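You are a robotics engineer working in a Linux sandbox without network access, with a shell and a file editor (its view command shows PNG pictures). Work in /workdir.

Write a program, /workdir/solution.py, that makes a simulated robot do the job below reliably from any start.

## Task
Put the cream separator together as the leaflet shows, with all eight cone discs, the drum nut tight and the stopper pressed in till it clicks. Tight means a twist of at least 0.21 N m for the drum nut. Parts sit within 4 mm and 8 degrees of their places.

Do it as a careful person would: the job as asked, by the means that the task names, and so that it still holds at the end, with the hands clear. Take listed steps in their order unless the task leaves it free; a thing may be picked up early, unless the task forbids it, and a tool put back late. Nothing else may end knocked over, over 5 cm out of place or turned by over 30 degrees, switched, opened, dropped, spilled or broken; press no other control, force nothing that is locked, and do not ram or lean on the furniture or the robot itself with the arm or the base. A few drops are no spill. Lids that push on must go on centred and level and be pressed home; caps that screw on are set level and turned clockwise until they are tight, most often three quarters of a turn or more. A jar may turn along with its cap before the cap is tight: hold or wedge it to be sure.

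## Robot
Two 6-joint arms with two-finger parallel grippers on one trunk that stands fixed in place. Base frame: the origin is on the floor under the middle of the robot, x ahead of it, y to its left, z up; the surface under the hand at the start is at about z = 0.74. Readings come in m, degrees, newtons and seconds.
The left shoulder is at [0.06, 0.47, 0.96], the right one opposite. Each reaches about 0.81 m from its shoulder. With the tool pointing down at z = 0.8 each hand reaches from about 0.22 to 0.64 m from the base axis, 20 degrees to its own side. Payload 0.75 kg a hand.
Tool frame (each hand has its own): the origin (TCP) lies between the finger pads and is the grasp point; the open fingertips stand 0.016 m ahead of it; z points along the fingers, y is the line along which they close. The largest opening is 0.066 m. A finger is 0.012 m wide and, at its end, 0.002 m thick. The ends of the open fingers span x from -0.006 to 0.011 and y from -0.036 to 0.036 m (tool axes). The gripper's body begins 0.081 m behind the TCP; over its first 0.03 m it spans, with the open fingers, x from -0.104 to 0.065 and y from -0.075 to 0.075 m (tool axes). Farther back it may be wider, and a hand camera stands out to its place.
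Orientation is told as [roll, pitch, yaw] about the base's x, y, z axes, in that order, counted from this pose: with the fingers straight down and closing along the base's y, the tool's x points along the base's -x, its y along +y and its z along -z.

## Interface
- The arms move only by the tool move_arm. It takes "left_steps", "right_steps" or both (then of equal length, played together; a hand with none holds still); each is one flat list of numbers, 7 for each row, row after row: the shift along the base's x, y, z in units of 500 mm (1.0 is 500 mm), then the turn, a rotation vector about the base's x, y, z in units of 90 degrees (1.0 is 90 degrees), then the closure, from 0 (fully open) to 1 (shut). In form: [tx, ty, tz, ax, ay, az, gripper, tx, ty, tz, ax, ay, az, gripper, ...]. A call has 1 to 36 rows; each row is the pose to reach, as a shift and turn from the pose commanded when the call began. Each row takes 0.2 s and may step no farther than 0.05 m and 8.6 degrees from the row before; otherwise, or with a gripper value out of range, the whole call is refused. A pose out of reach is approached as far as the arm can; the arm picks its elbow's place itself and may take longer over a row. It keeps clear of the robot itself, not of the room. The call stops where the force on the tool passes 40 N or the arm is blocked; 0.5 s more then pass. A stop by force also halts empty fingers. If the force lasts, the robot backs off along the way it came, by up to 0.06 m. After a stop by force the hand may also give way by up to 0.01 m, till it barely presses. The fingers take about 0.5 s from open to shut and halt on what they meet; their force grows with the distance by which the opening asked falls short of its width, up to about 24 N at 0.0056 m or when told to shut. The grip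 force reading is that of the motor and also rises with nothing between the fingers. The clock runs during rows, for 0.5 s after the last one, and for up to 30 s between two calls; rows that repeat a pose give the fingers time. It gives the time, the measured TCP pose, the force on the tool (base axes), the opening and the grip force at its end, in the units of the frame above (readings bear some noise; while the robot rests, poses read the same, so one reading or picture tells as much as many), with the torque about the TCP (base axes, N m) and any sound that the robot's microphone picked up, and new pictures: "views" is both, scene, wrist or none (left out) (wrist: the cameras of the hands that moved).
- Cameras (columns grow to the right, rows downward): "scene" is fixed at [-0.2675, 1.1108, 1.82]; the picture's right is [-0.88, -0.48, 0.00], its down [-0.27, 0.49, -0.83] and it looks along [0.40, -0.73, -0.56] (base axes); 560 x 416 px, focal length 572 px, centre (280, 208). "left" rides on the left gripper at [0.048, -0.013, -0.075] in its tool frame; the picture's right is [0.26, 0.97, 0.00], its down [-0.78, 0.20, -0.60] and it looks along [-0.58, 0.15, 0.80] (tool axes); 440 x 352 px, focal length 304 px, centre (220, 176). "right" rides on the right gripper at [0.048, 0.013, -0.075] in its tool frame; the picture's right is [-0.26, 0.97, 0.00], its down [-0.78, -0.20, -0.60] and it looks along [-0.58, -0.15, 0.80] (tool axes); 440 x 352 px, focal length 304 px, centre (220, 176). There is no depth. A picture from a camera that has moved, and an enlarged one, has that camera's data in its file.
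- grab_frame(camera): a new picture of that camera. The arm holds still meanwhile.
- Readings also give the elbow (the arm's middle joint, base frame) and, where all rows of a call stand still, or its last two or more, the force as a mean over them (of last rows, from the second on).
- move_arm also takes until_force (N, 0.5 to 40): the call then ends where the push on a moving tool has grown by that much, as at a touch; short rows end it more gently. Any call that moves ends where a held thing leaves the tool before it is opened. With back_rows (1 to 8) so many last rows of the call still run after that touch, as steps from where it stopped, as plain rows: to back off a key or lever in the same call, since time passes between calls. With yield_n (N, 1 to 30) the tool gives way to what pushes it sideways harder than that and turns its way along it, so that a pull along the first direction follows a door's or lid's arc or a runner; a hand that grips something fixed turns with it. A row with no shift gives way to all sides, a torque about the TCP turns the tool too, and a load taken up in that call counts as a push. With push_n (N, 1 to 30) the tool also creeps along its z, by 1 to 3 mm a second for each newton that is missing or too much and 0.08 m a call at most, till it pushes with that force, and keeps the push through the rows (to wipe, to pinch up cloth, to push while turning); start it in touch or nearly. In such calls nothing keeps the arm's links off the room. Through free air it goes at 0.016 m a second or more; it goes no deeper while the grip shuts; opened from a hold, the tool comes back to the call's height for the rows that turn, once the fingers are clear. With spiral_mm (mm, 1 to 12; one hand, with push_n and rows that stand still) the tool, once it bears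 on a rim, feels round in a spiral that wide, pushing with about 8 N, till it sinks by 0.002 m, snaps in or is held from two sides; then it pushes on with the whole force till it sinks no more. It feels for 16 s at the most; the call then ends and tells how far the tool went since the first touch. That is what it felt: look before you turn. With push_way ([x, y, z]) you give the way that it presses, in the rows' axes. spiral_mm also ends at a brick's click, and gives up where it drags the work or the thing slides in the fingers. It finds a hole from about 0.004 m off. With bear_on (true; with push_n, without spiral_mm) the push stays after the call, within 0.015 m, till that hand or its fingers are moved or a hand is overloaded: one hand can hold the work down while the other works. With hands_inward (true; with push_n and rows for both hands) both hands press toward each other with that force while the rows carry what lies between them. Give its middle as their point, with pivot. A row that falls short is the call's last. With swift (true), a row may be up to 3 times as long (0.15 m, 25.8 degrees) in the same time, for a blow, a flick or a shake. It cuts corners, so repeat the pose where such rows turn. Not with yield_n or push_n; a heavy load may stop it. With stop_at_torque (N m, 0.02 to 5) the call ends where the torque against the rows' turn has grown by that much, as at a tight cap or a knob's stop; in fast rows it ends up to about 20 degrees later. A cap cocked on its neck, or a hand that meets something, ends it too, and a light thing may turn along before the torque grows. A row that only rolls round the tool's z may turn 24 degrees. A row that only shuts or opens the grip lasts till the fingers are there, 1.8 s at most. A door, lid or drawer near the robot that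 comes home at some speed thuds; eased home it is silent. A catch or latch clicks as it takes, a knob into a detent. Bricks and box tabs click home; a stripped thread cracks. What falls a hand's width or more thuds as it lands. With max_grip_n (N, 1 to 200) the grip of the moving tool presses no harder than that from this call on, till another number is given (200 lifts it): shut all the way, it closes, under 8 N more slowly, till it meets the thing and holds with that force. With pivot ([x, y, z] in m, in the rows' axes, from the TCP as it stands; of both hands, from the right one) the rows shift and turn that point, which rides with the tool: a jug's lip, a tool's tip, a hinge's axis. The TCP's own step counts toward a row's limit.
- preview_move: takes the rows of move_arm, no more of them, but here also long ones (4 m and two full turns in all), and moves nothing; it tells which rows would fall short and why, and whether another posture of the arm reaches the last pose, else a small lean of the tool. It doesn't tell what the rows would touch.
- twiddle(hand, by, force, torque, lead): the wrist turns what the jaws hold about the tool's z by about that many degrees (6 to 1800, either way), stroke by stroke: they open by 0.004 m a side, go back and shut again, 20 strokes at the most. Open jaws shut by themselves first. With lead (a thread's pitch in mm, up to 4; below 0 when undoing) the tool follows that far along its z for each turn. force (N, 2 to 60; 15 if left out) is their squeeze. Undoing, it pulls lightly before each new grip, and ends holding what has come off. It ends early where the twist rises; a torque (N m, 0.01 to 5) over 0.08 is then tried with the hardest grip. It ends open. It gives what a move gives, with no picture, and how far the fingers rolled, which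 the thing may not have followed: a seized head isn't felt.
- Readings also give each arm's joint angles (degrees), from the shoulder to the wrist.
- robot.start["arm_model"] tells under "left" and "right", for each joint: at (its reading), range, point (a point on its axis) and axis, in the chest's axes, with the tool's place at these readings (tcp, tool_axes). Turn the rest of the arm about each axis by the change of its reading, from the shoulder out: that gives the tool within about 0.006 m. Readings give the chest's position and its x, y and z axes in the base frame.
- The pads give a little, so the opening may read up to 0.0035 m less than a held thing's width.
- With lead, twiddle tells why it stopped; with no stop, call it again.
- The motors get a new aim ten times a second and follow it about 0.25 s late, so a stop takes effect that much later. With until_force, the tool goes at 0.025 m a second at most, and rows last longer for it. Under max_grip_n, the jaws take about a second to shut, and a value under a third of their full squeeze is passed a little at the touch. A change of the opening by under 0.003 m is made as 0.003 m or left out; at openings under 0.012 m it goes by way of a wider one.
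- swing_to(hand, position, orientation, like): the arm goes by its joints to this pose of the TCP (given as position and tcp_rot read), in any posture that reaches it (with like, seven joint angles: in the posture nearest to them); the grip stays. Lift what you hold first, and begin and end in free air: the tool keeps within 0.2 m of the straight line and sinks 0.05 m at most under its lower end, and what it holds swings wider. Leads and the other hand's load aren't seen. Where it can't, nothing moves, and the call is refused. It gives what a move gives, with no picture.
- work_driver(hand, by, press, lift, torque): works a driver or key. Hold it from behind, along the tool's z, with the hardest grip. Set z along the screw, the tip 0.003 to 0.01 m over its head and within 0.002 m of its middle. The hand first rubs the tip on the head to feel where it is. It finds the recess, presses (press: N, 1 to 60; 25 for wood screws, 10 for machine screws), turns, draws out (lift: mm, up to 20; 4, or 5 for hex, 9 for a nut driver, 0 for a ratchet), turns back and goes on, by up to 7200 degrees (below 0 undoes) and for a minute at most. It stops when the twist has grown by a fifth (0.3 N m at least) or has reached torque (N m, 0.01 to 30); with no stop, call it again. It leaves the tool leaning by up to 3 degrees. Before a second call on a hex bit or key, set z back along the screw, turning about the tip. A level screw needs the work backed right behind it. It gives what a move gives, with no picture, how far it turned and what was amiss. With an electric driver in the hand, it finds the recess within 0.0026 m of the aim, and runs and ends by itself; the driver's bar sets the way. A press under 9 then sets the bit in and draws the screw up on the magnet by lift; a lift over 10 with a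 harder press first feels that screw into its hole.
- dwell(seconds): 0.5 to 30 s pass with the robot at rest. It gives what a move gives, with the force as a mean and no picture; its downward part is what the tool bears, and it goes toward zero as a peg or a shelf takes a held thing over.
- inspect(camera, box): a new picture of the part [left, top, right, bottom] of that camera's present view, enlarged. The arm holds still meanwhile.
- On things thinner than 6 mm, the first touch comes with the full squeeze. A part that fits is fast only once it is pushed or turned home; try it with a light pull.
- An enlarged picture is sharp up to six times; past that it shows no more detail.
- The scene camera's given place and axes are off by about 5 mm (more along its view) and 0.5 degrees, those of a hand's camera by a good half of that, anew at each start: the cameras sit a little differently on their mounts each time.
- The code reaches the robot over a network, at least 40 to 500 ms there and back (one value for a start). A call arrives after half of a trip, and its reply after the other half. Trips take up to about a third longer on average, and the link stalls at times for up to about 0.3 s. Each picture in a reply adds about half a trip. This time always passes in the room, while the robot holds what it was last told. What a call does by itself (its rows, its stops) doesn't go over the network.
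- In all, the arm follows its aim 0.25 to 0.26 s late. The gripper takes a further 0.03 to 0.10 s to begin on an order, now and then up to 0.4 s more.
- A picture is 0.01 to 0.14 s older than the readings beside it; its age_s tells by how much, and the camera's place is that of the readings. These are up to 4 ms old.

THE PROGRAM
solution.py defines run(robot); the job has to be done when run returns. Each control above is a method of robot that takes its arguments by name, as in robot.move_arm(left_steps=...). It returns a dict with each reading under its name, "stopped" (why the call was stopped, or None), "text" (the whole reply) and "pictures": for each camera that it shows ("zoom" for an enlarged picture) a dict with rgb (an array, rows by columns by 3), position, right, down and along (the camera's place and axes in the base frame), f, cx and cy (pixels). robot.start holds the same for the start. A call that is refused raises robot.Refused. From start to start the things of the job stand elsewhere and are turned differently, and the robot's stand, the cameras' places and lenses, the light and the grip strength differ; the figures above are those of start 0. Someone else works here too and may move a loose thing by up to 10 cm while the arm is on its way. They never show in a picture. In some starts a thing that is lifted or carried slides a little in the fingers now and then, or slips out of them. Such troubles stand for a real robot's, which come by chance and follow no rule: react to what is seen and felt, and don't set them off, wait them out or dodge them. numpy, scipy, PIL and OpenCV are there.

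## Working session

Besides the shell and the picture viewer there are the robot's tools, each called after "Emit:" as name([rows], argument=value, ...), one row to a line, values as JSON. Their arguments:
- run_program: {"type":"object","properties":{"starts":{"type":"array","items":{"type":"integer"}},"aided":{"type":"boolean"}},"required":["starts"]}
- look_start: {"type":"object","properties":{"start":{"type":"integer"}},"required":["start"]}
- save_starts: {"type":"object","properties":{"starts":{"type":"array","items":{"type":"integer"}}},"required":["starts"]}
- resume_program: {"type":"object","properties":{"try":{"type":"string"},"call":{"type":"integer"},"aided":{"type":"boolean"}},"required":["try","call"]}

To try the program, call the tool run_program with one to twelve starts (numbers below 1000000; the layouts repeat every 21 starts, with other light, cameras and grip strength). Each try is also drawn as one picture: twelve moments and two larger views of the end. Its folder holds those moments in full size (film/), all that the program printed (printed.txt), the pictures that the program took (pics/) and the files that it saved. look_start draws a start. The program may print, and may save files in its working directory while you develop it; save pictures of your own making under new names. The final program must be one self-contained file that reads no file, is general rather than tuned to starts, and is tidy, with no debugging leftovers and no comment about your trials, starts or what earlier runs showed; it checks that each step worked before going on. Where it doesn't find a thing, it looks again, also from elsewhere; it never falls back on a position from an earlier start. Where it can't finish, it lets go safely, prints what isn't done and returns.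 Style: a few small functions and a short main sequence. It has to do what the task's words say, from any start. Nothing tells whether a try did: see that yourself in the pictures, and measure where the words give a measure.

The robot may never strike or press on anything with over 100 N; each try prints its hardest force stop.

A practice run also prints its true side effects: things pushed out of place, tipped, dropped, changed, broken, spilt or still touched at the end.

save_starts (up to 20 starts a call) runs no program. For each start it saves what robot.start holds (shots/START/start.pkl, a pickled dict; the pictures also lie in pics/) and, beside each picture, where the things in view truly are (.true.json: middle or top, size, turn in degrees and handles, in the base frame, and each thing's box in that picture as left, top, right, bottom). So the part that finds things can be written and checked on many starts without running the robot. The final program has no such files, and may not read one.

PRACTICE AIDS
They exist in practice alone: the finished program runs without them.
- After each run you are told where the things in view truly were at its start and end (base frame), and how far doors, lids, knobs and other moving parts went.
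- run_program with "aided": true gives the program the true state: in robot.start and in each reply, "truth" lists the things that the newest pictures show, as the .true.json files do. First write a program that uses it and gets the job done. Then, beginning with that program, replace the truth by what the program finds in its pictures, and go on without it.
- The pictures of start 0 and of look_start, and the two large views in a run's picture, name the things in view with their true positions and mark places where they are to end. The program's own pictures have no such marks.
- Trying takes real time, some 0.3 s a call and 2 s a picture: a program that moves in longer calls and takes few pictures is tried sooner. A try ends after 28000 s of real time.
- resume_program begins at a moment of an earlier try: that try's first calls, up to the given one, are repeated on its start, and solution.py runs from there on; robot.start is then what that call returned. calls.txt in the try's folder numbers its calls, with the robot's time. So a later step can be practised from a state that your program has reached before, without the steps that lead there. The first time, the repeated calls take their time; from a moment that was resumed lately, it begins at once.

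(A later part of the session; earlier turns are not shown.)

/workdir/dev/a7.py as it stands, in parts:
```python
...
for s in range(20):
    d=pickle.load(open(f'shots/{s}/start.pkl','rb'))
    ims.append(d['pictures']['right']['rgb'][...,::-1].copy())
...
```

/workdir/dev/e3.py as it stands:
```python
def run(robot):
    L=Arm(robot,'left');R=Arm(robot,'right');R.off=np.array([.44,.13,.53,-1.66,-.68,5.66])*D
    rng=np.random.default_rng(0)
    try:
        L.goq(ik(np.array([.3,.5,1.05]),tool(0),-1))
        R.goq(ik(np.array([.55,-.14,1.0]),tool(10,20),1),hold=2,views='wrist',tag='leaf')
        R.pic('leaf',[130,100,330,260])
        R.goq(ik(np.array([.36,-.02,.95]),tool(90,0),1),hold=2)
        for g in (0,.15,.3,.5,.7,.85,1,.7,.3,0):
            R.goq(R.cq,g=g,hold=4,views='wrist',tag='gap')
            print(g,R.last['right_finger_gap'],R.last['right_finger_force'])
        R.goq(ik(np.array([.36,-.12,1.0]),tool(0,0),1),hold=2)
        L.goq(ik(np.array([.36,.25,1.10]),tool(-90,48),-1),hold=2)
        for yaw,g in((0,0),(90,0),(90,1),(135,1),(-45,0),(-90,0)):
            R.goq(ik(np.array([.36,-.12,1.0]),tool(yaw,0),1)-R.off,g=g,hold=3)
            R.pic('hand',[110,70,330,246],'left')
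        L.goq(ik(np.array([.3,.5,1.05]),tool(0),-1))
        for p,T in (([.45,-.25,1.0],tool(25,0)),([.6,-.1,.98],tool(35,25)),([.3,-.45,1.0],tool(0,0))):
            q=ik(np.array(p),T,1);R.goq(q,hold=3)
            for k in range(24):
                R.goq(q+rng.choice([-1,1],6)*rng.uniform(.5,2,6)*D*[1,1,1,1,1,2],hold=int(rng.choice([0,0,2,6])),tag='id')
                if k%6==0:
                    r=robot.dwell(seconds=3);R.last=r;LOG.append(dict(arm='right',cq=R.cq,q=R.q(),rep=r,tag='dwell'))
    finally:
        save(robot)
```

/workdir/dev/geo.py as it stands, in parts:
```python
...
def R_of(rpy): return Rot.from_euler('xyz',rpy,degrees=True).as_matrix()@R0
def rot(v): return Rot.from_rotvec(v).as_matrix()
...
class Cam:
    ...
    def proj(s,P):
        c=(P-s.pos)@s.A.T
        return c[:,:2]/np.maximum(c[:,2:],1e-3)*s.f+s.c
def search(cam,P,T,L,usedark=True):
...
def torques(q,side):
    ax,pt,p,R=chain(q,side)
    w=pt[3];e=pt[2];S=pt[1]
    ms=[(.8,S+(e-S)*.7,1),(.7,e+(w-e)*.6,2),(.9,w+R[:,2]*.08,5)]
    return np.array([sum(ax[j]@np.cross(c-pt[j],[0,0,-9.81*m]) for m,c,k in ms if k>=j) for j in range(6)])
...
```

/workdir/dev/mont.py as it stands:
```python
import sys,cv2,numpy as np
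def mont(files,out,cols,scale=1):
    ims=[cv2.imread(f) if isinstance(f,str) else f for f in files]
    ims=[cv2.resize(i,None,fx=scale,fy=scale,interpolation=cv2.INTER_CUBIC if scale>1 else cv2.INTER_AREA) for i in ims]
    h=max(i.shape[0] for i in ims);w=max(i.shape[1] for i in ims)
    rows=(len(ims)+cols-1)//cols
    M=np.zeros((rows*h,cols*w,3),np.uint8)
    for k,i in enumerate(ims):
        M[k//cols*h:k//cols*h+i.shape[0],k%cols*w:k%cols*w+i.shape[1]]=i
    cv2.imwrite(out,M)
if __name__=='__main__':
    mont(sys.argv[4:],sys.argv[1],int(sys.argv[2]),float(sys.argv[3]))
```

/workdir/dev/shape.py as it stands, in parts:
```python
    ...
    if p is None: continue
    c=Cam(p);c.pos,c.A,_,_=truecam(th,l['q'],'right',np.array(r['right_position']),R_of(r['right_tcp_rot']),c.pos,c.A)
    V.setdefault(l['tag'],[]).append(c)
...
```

View /workdir/dev/m.png

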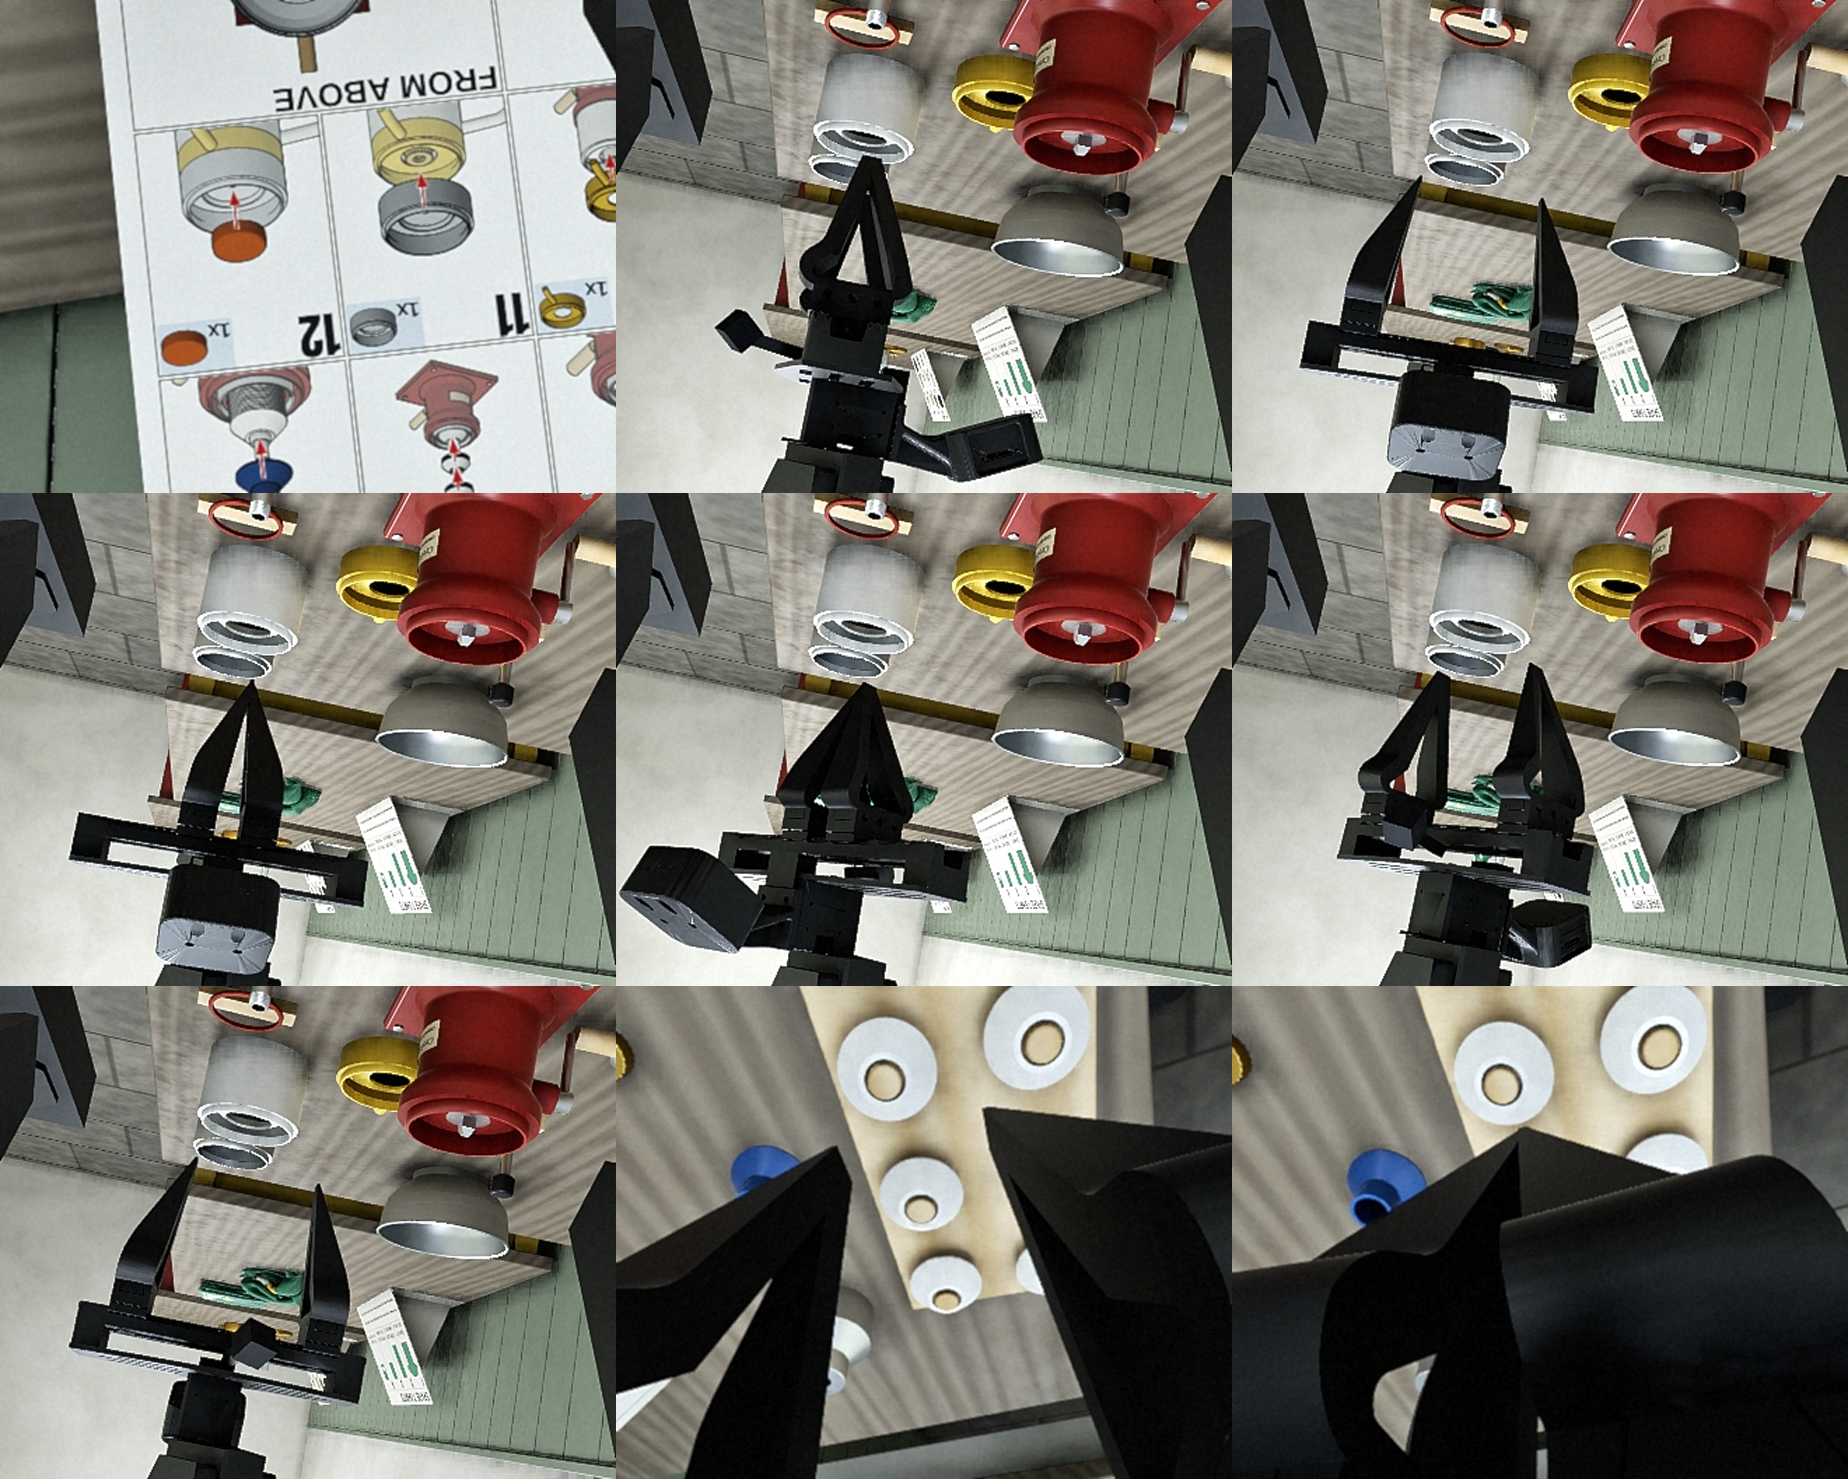

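```bash
cd /workdir; cat > dev/a8.py <<'E'
import pickle,sys
sys.path.insert(0,'dev')
from geo import *
from mont import mont
from scipy.optimize import least_squares
np.set_printoptions(precision=2,suppress=True,linewidth=200)
d=pickle.load(open('runs/006_start1/log.pkl','rb'))
ims=[]
for l in d['log']:
    if l['tag']=='gap':
        p=l['rep']['pictures']['right'];im=(np.sqrt(p['rgb'][...,::-1]/255.)*255).astype(np.uint8)
        for u in range(0,440,50): cv2.line(im,(u,0),(u,6),(0,0,255));cv2.line(im,(0,u),(6,u),(0,0,255))
        ims.append(im)
mont([ims[i] for i in (0,1,3,4,5,6)],'dev/m.png',3,1.4)
rows=[];prev=None
for l in d['log']:
    if l['tag']=='id': rows.append(np.r_[l['q']-l['q0'],l['q']-l['cq'],torques(l['q'],'right'),len(l['Q'])])
    if l['tag']=='dwell': print('creep',np.degrees(l['q']-prev['q']),'err',np.degrees(prev['q']-prev['cq']),len(prev['Q']))
    prev=l
rows=np.array(rows)
for b in range(3):
  for j in range(6):
    R=rows[24*b:24*b+24];e=np.degrees(R[:,6+j]);m=np.degrees(R[:,j])
    up,dn=e[m>.3],e[m<-.3]
    print(b,j,'tau %.1f'%R[:,12+j].mean(),'band %.2f mid %.2f'%((dn.mean()-up.mean())/2,(dn.mean()+up.mean())/2),'sd %.2f %.2f'%(up.std(),dn.std()))
E
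python3 dev/a8.py
```

```text
creep [ 0.   0.   0.1 -0.1  0.   0. ] err [-0.55 -0.36 -0.18  1.21  0.25 -0.1 ] 3
creep [0.1 0.  0.1 0.  0.  0. ] err [-0.73 -0.24 -0.15  0.97  0.01 -0.31] 7
creep [ 0.   0.1 -0.2  0.   0.   0.2] err [-0.33 -0.6   0.89  0.58  0.11 -0.93] 1
creep [0.  0.  0.1 0.  0.  0. ] err [-0.55 -0.76  0.28  0.94  0.15 -0.28] 4
creep [0.  0.  0.2 0.  0.  0. ] err [-0.14 -1.25  3.63  1.15 -1.69 -0.54] 3
creep [0.  0.1 0.1 0.  0.  0. ] err [-0.38 -0.83  2.26  0.92 -0.84 -0.93] 4
creep [ 0.1 -0.1  0.5  0.  -0.2  0. ] err [-0.52 -1.66  5.08  1.02 -2.75 -0.92] 1
creep [-0.1  0.  -0.6 -0.2  0.   0.1] err [-0.37  0.12  2.26  1.4  -0.56 -1.04] 1
creep [ 0.   0.   0.1 -0.1  0.2 -0.1] err [-0.85 -0.6  -0.57  1.1   0.11 -0.7 ] 1
creep [0.  0.  0.  0.  0.  0.1] err [-1.   -0.62 -0.35  0.58  0.8  -1.39] 1
creep [ 0.  -0.1 -0.2 -0.1  0.1  0. ] err [-0.63 -0.22  0.62  0.99  0.39 -0.81] 1
creep [ 0.  -0.1  0.1  0.3  0.   0. ] err [-0.45  0.25 -0.74  0.52  0.5  -0.66] 1
0 0 tau 0.0 band 0.14 mid -0.35 sd 0.11 0.13
0 1 tau 7.1 band 0.71 mid 0.29 sd 0.19 0.15
0 2 tau 3.8 band 0.45 mid 0.26 sd 0.26 0.22
0 3 tau -0.0 band 0.15 mid 0.83 sd 0.11 0.13
0 4 tau -0.0 band 0.10 mid 0.14 sd 0.19 0.14
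0 5 tau 0.0 band 0.34 mid -0.44 sd 0.19 0.14
1 0 tau 0.0 band -0.00 mid -0.38 sd 0.15 0.14
1 1 tau 10.0 band 0.29 mid -0.33 sd 1.06 1.22
1 2 tau 4.1 band -0.92 mid 2.99 sd 1.56 1.29
1 3 tau -0.0 band 0.16 mid 1.08 sd 0.13 0.11
1 4 tau 0.3 band -0.28 mid -1.35 sd 0.92 1.07
1 5 tau -0.0 band 0.40 mid -0.49 sd 0.17 0.16
2 0 tau 0.0 band 0.20 mid -0.82 sd 0.07 0.18
2 1 tau 2.7 band 0.35 mid -0.37 sd 0.20 0.20
2 2 tau 3.8 band 0.55 mid -0.10 sd 0.16 0.15
2 3 tau -0.0 band 0.22 mid 0.87 sd 0.18 0.08
2 4 tau -0.0 band 0.10 mid 0.60 sd 0.19 0.23
2 5 tau 0.0 band 0.38 mid -1.01 sd 0.26 0.20
```

View /workdir/dev/m.png

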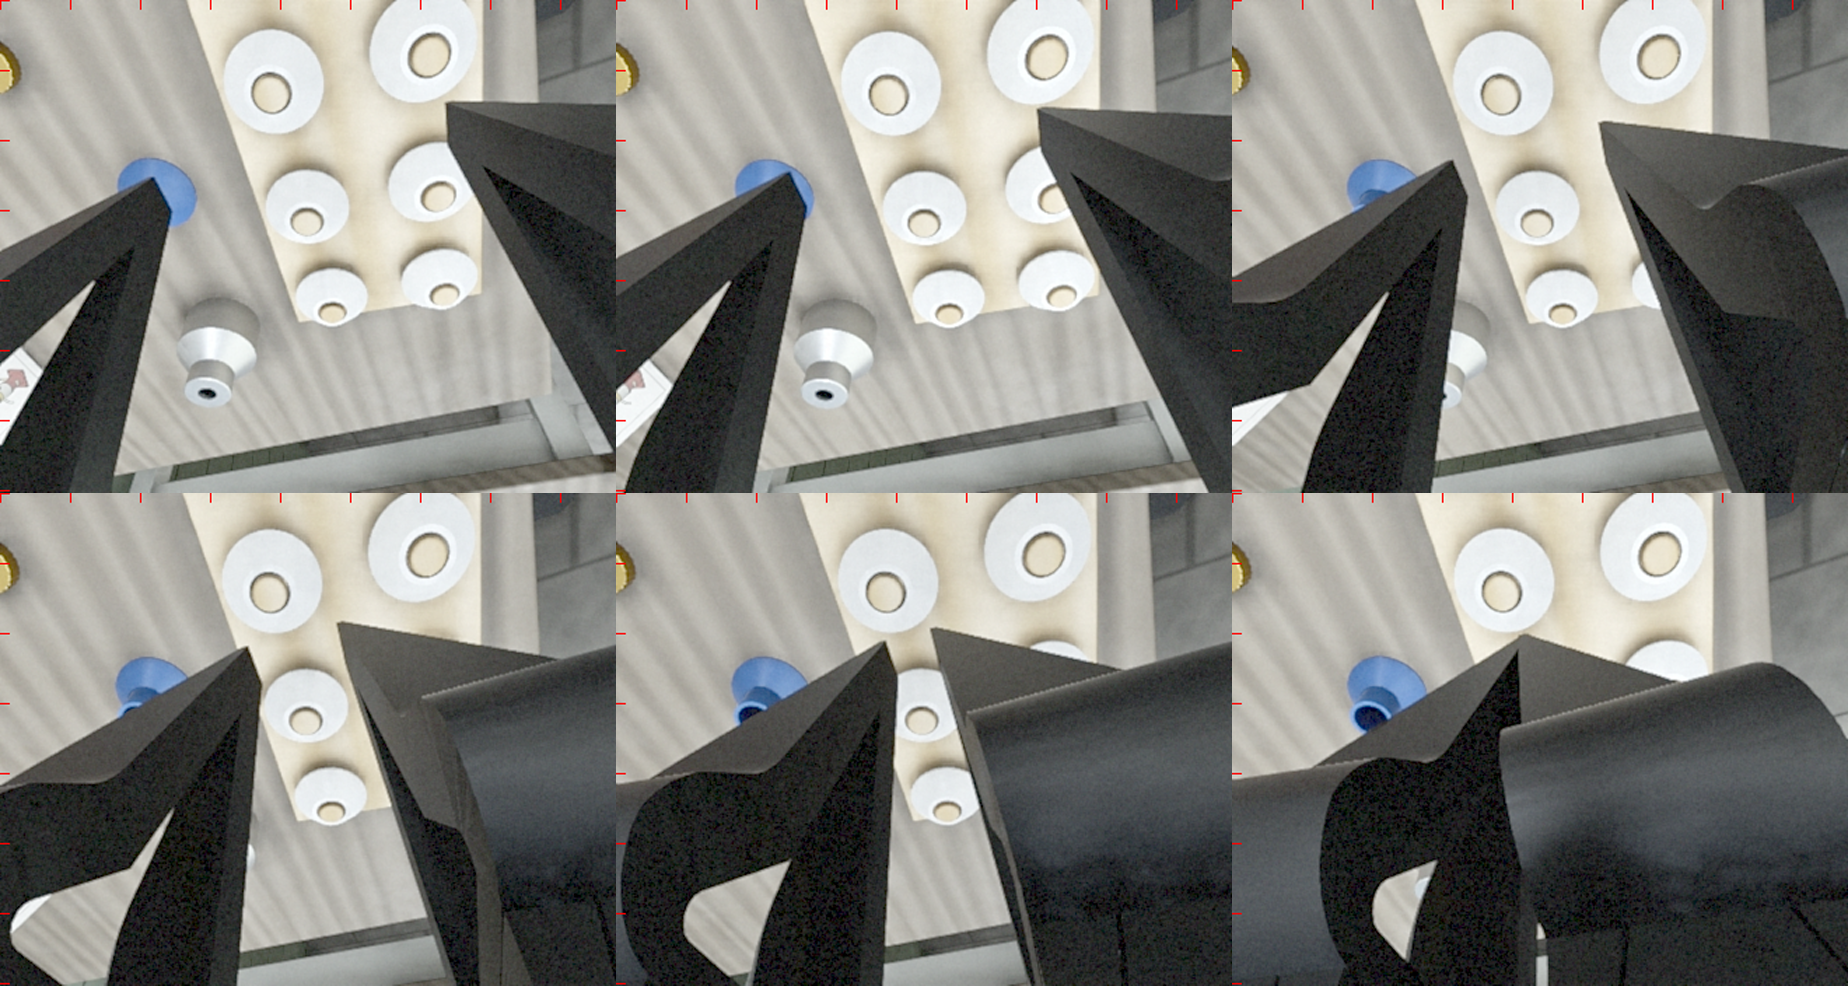

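```bash
cd /workdir; cat > dev/a9.py <<'E'
import pickle,sys
sys.path.insert(0,'dev')
from geo import *
from mont import mont
from scipy.optimize import least_squares
np.set_printoptions(precision=2,suppress=True,linewidth=200)
views=[]
def add(rep,side,key):
    p=rep['pictures'][side];c=Cam(p);tp=np.array(rep[side+'_position']);tR=R_of(rep[side+'_tcp_rot'])
    c.pos=tR.T@(c.pos-tp);c.A=c.A@tR;c.p0=c.pos.copy();c.A0=c.A.copy()
    views.append((c,rep[side+'_finger_gap']*1e3,key,side))
k=0
for s in range(20):
    d=pickle.load(open(f'shots/{s}/start.pkl','rb'))
    for side in('right','left'): add(d,side,k);k+=1
for side in('right','left'):
    print(np.mean([v[0].p0 for v in views if v[3]==side],0)*1e3,np.mean([v[0].A0 for v in views if v[3]==side],0).round(5).tolist())
d=pickle.load(open('runs/006_start1/log.pkl','rb'))
for l in d['log']:
    if l['tag']=='gap' and l['rep']['right_finger_gap']>.015: add(l['rep'],'right',2)
g0=np.array([6,-6,16,.5,0, .3,.33, -.3,.05],float)
def segs(g,gap):
    x0,x1,z,t,u,ax,ay,bx,by=g;o=[]
    for s in(1,-1):
        a=np.array([x0,s*(gap/2+t),z]);b=np.array([x1,s*(gap/2+u),z]);c=np.array([x0,s*(gap/2+u),z])
        o+=[(a+np.array([ax,s*ay,-1])*1.5,a+np.array([ax,s*ay,-1])*(22 if gap>25 else 12)),(c*.85+b*.15,c*.15+b*.85),(b+np.array([bx,s*by,-1])*2,b+np.array([bx,s*by,-1])*30)]
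    f=np.linspace(0,1,10)[:,None]
    P=np.vstack([a+(b-a)*f for a,b in o])*1e-3;T=np.repeat([(b-a)/np.linalg.norm(b-a) for a,b in o],10,0)
    return P,T
M=np.zeros((40,6));g=g0.copy()
def setc(c,m): c.pos=c.p0+m[:3]*1e-3;c.A=c.A0@rot(np.radians(m[3:])).T
def coarse():
  for c,gap,k,side in views[:40]:
    P,T=segs(g,gap);G=cv2.GaussianBlur(c.im.mean(2),(0,0),1.5);gx,gy=cv2.Sobel(G,-1,1,0)/8,cv2.Sobel(G,-1,0,1)/8
    dk=G<np.percentile(G,22)+25;gx*=cv2.dilate(np.uint8(dk),np.ones((5,5)));gy*=cv2.dilate(np.uint8(dk),np.ones((5,5)))
    best=(-1,);setc(c,np.zeros(6));uv=c.proj(P);t=c.proj(P+1e-4*T)-uv;t/=np.linalg.norm(t,axis=1,keepdims=True)
    for m in np.mgrid[-7:7.1:.7,-7:7.1:.7,-7:7.1:1.75].reshape(3,-1).T:
        m=c.A0.T@m;c.pos=c.p0+m*1e-3;uv=np.clip(c.proj(P).round().astype(int),0,[439,351])
        s=np.minimum(abs(gx[uv[:,1],uv[:,0]]*t[:,1]-gy[uv[:,1],uv[:,0]]*t[:,0]),12).sum()
        if s>best[0]: best=(s,m)
    M[k]=np.r_[best[1],0,0,0]
for Ls in((8,6,4),(6,4,3,2)):
  coarse()
  for L in Ls:
    obs=[]
    for c,gap,k,side in views:
        setc(c,M[k]);m,n,ok,b=search(c,*segs(g,gap),L,False);obs.append((m,n,ok&(b>12)))
    def res(x):
        g=x[:9];M=x[9:].reshape(-1,6);o=[]
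        for (c,gap,k,side),(m,n,ok) in zip(views,obs):
            setc(c,M[k]);o.append(((c.proj(segs(g,gap)[0])-m)*n).sum(1)*ok)
        return np.concatenate(o+[(M/[3,3,3,.3,.3,.3]).ravel()*.3])
    from scipy.sparse import lil_matrix
    Sp=lil_matrix((len(views)*60+240,249));Sp[:len(views)*60,:9]=1
    for i,v in enumerate(views): Sp[i*60:i*60+60,9+6*v[2]:15+6*v[2]]=1
    for i in range(240): Sp[len(views)*60+i,9+i]=1
    s=least_squares(res,np.r_[g,M.ravel()],jac_sparsity=Sp,loss='soft_l1',f_scale=.5,max_nfev=15,x_scale='jac');g=s.x[:9];M=s.x[9:].reshape(-1,6)
    print(L,g.round(3).tolist(),np.median(abs(s.fun)))
print(M.std(0),M[::2].mean(0),M[1::2].mean(0),M[2]);print(abs(s.fun[:len(views)*60]).reshape(-1,60).mean(1))
ims=[]
for c,gap,k,side in [views[i] for i in(0,1,2,43,44,26)]:
    setc(c,M[k]);im=cv2.resize(c.rgb[...,::-1].copy(),None,fx=1.4,fy=1.4)
    for u in (c.proj(segs(g,gap)[0])+.5)*1.4-.5: cv2.circle(im,(int(u[0]*16),int(u[1]*16)),16,(0,255,0),-1,cv2.LINE_AA,4)
    ims.append(im)
mont(ims,'dev/m.png',3)
E
python3 dev/a9.py
```

```text
[ 48.32  12.68 -74.79] [[-0.25575, 0.96674, -0.00039], [-0.77544, -0.20538, -0.59709], [-0.57731, -0.1524, 0.80217]]
[ 48.25 -12.94 -74.75] [[0.25581, 0.96673, 1e-05], [-0.77564, 0.20525, -0.59686], [-0.57701, 0.15268, 0.80234]]
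8 [5.986, -4.691, 16.499, -1.34, 0.159, 0.28, 0.182, -0.292, 0.064] 0.2710723322455086
6 [7.734, -2.23, 16.019, 1.214, 0.171, 0.246, 0.321, -0.316, 0.076] 0.14580019514542886
4 [8.24, -1.613, 15.804, 1.996, 0.14, 0.212, 0.408, -0.344, 0.091] 0.11342060707300479
6 [8.173, -1.514, 15.888, 2.477, 0.129, 0.209, 0.413, -0.353, 0.095] 0.11480257352024167
4 [8.383, -1.305, 15.503, 2.506, 0.128, 0.207, 0.421, -0.357, 0.097] 0.10677362563132903
3 [8.409, -1.279, 15.506, 2.495, 0.129, 0.206, 0.424, -0.356, 0.097] 0.10674203329769394
2 [8.433, -1.263, 15.501, 2.494, 0.128, 0.205, 0.425, -0.356, 0.097] 0.10659014005000006
[2.23 1.8  3.   0.2  0.15 0.17] [-0.49  0.12  0.6  -0.01 -0.03  0.04] [ 0.34  0.03 -0.74 -0.08 -0.02 -0.12] [-4.19  0.09  1.83 -0.03  0.03  0.05]
[0.16 0.08 0.85 0.11 0.1  0.12 0.11 0.08 0.14 0.09 0.13 0.1  0.11 0.08 0.16 0.14 0.16 0.11 0.13 0.09 0.14 0.11 0.2  0.09 0.13 0.17 0.26 0.11 0.15 0.12 0.12 0.1  0.15 0.13 0.09 0.11 0.08 0.11 0.14
 0.1  0.66 0.3  0.26 0.58 0.11 0.22 0.27 0.22]
```

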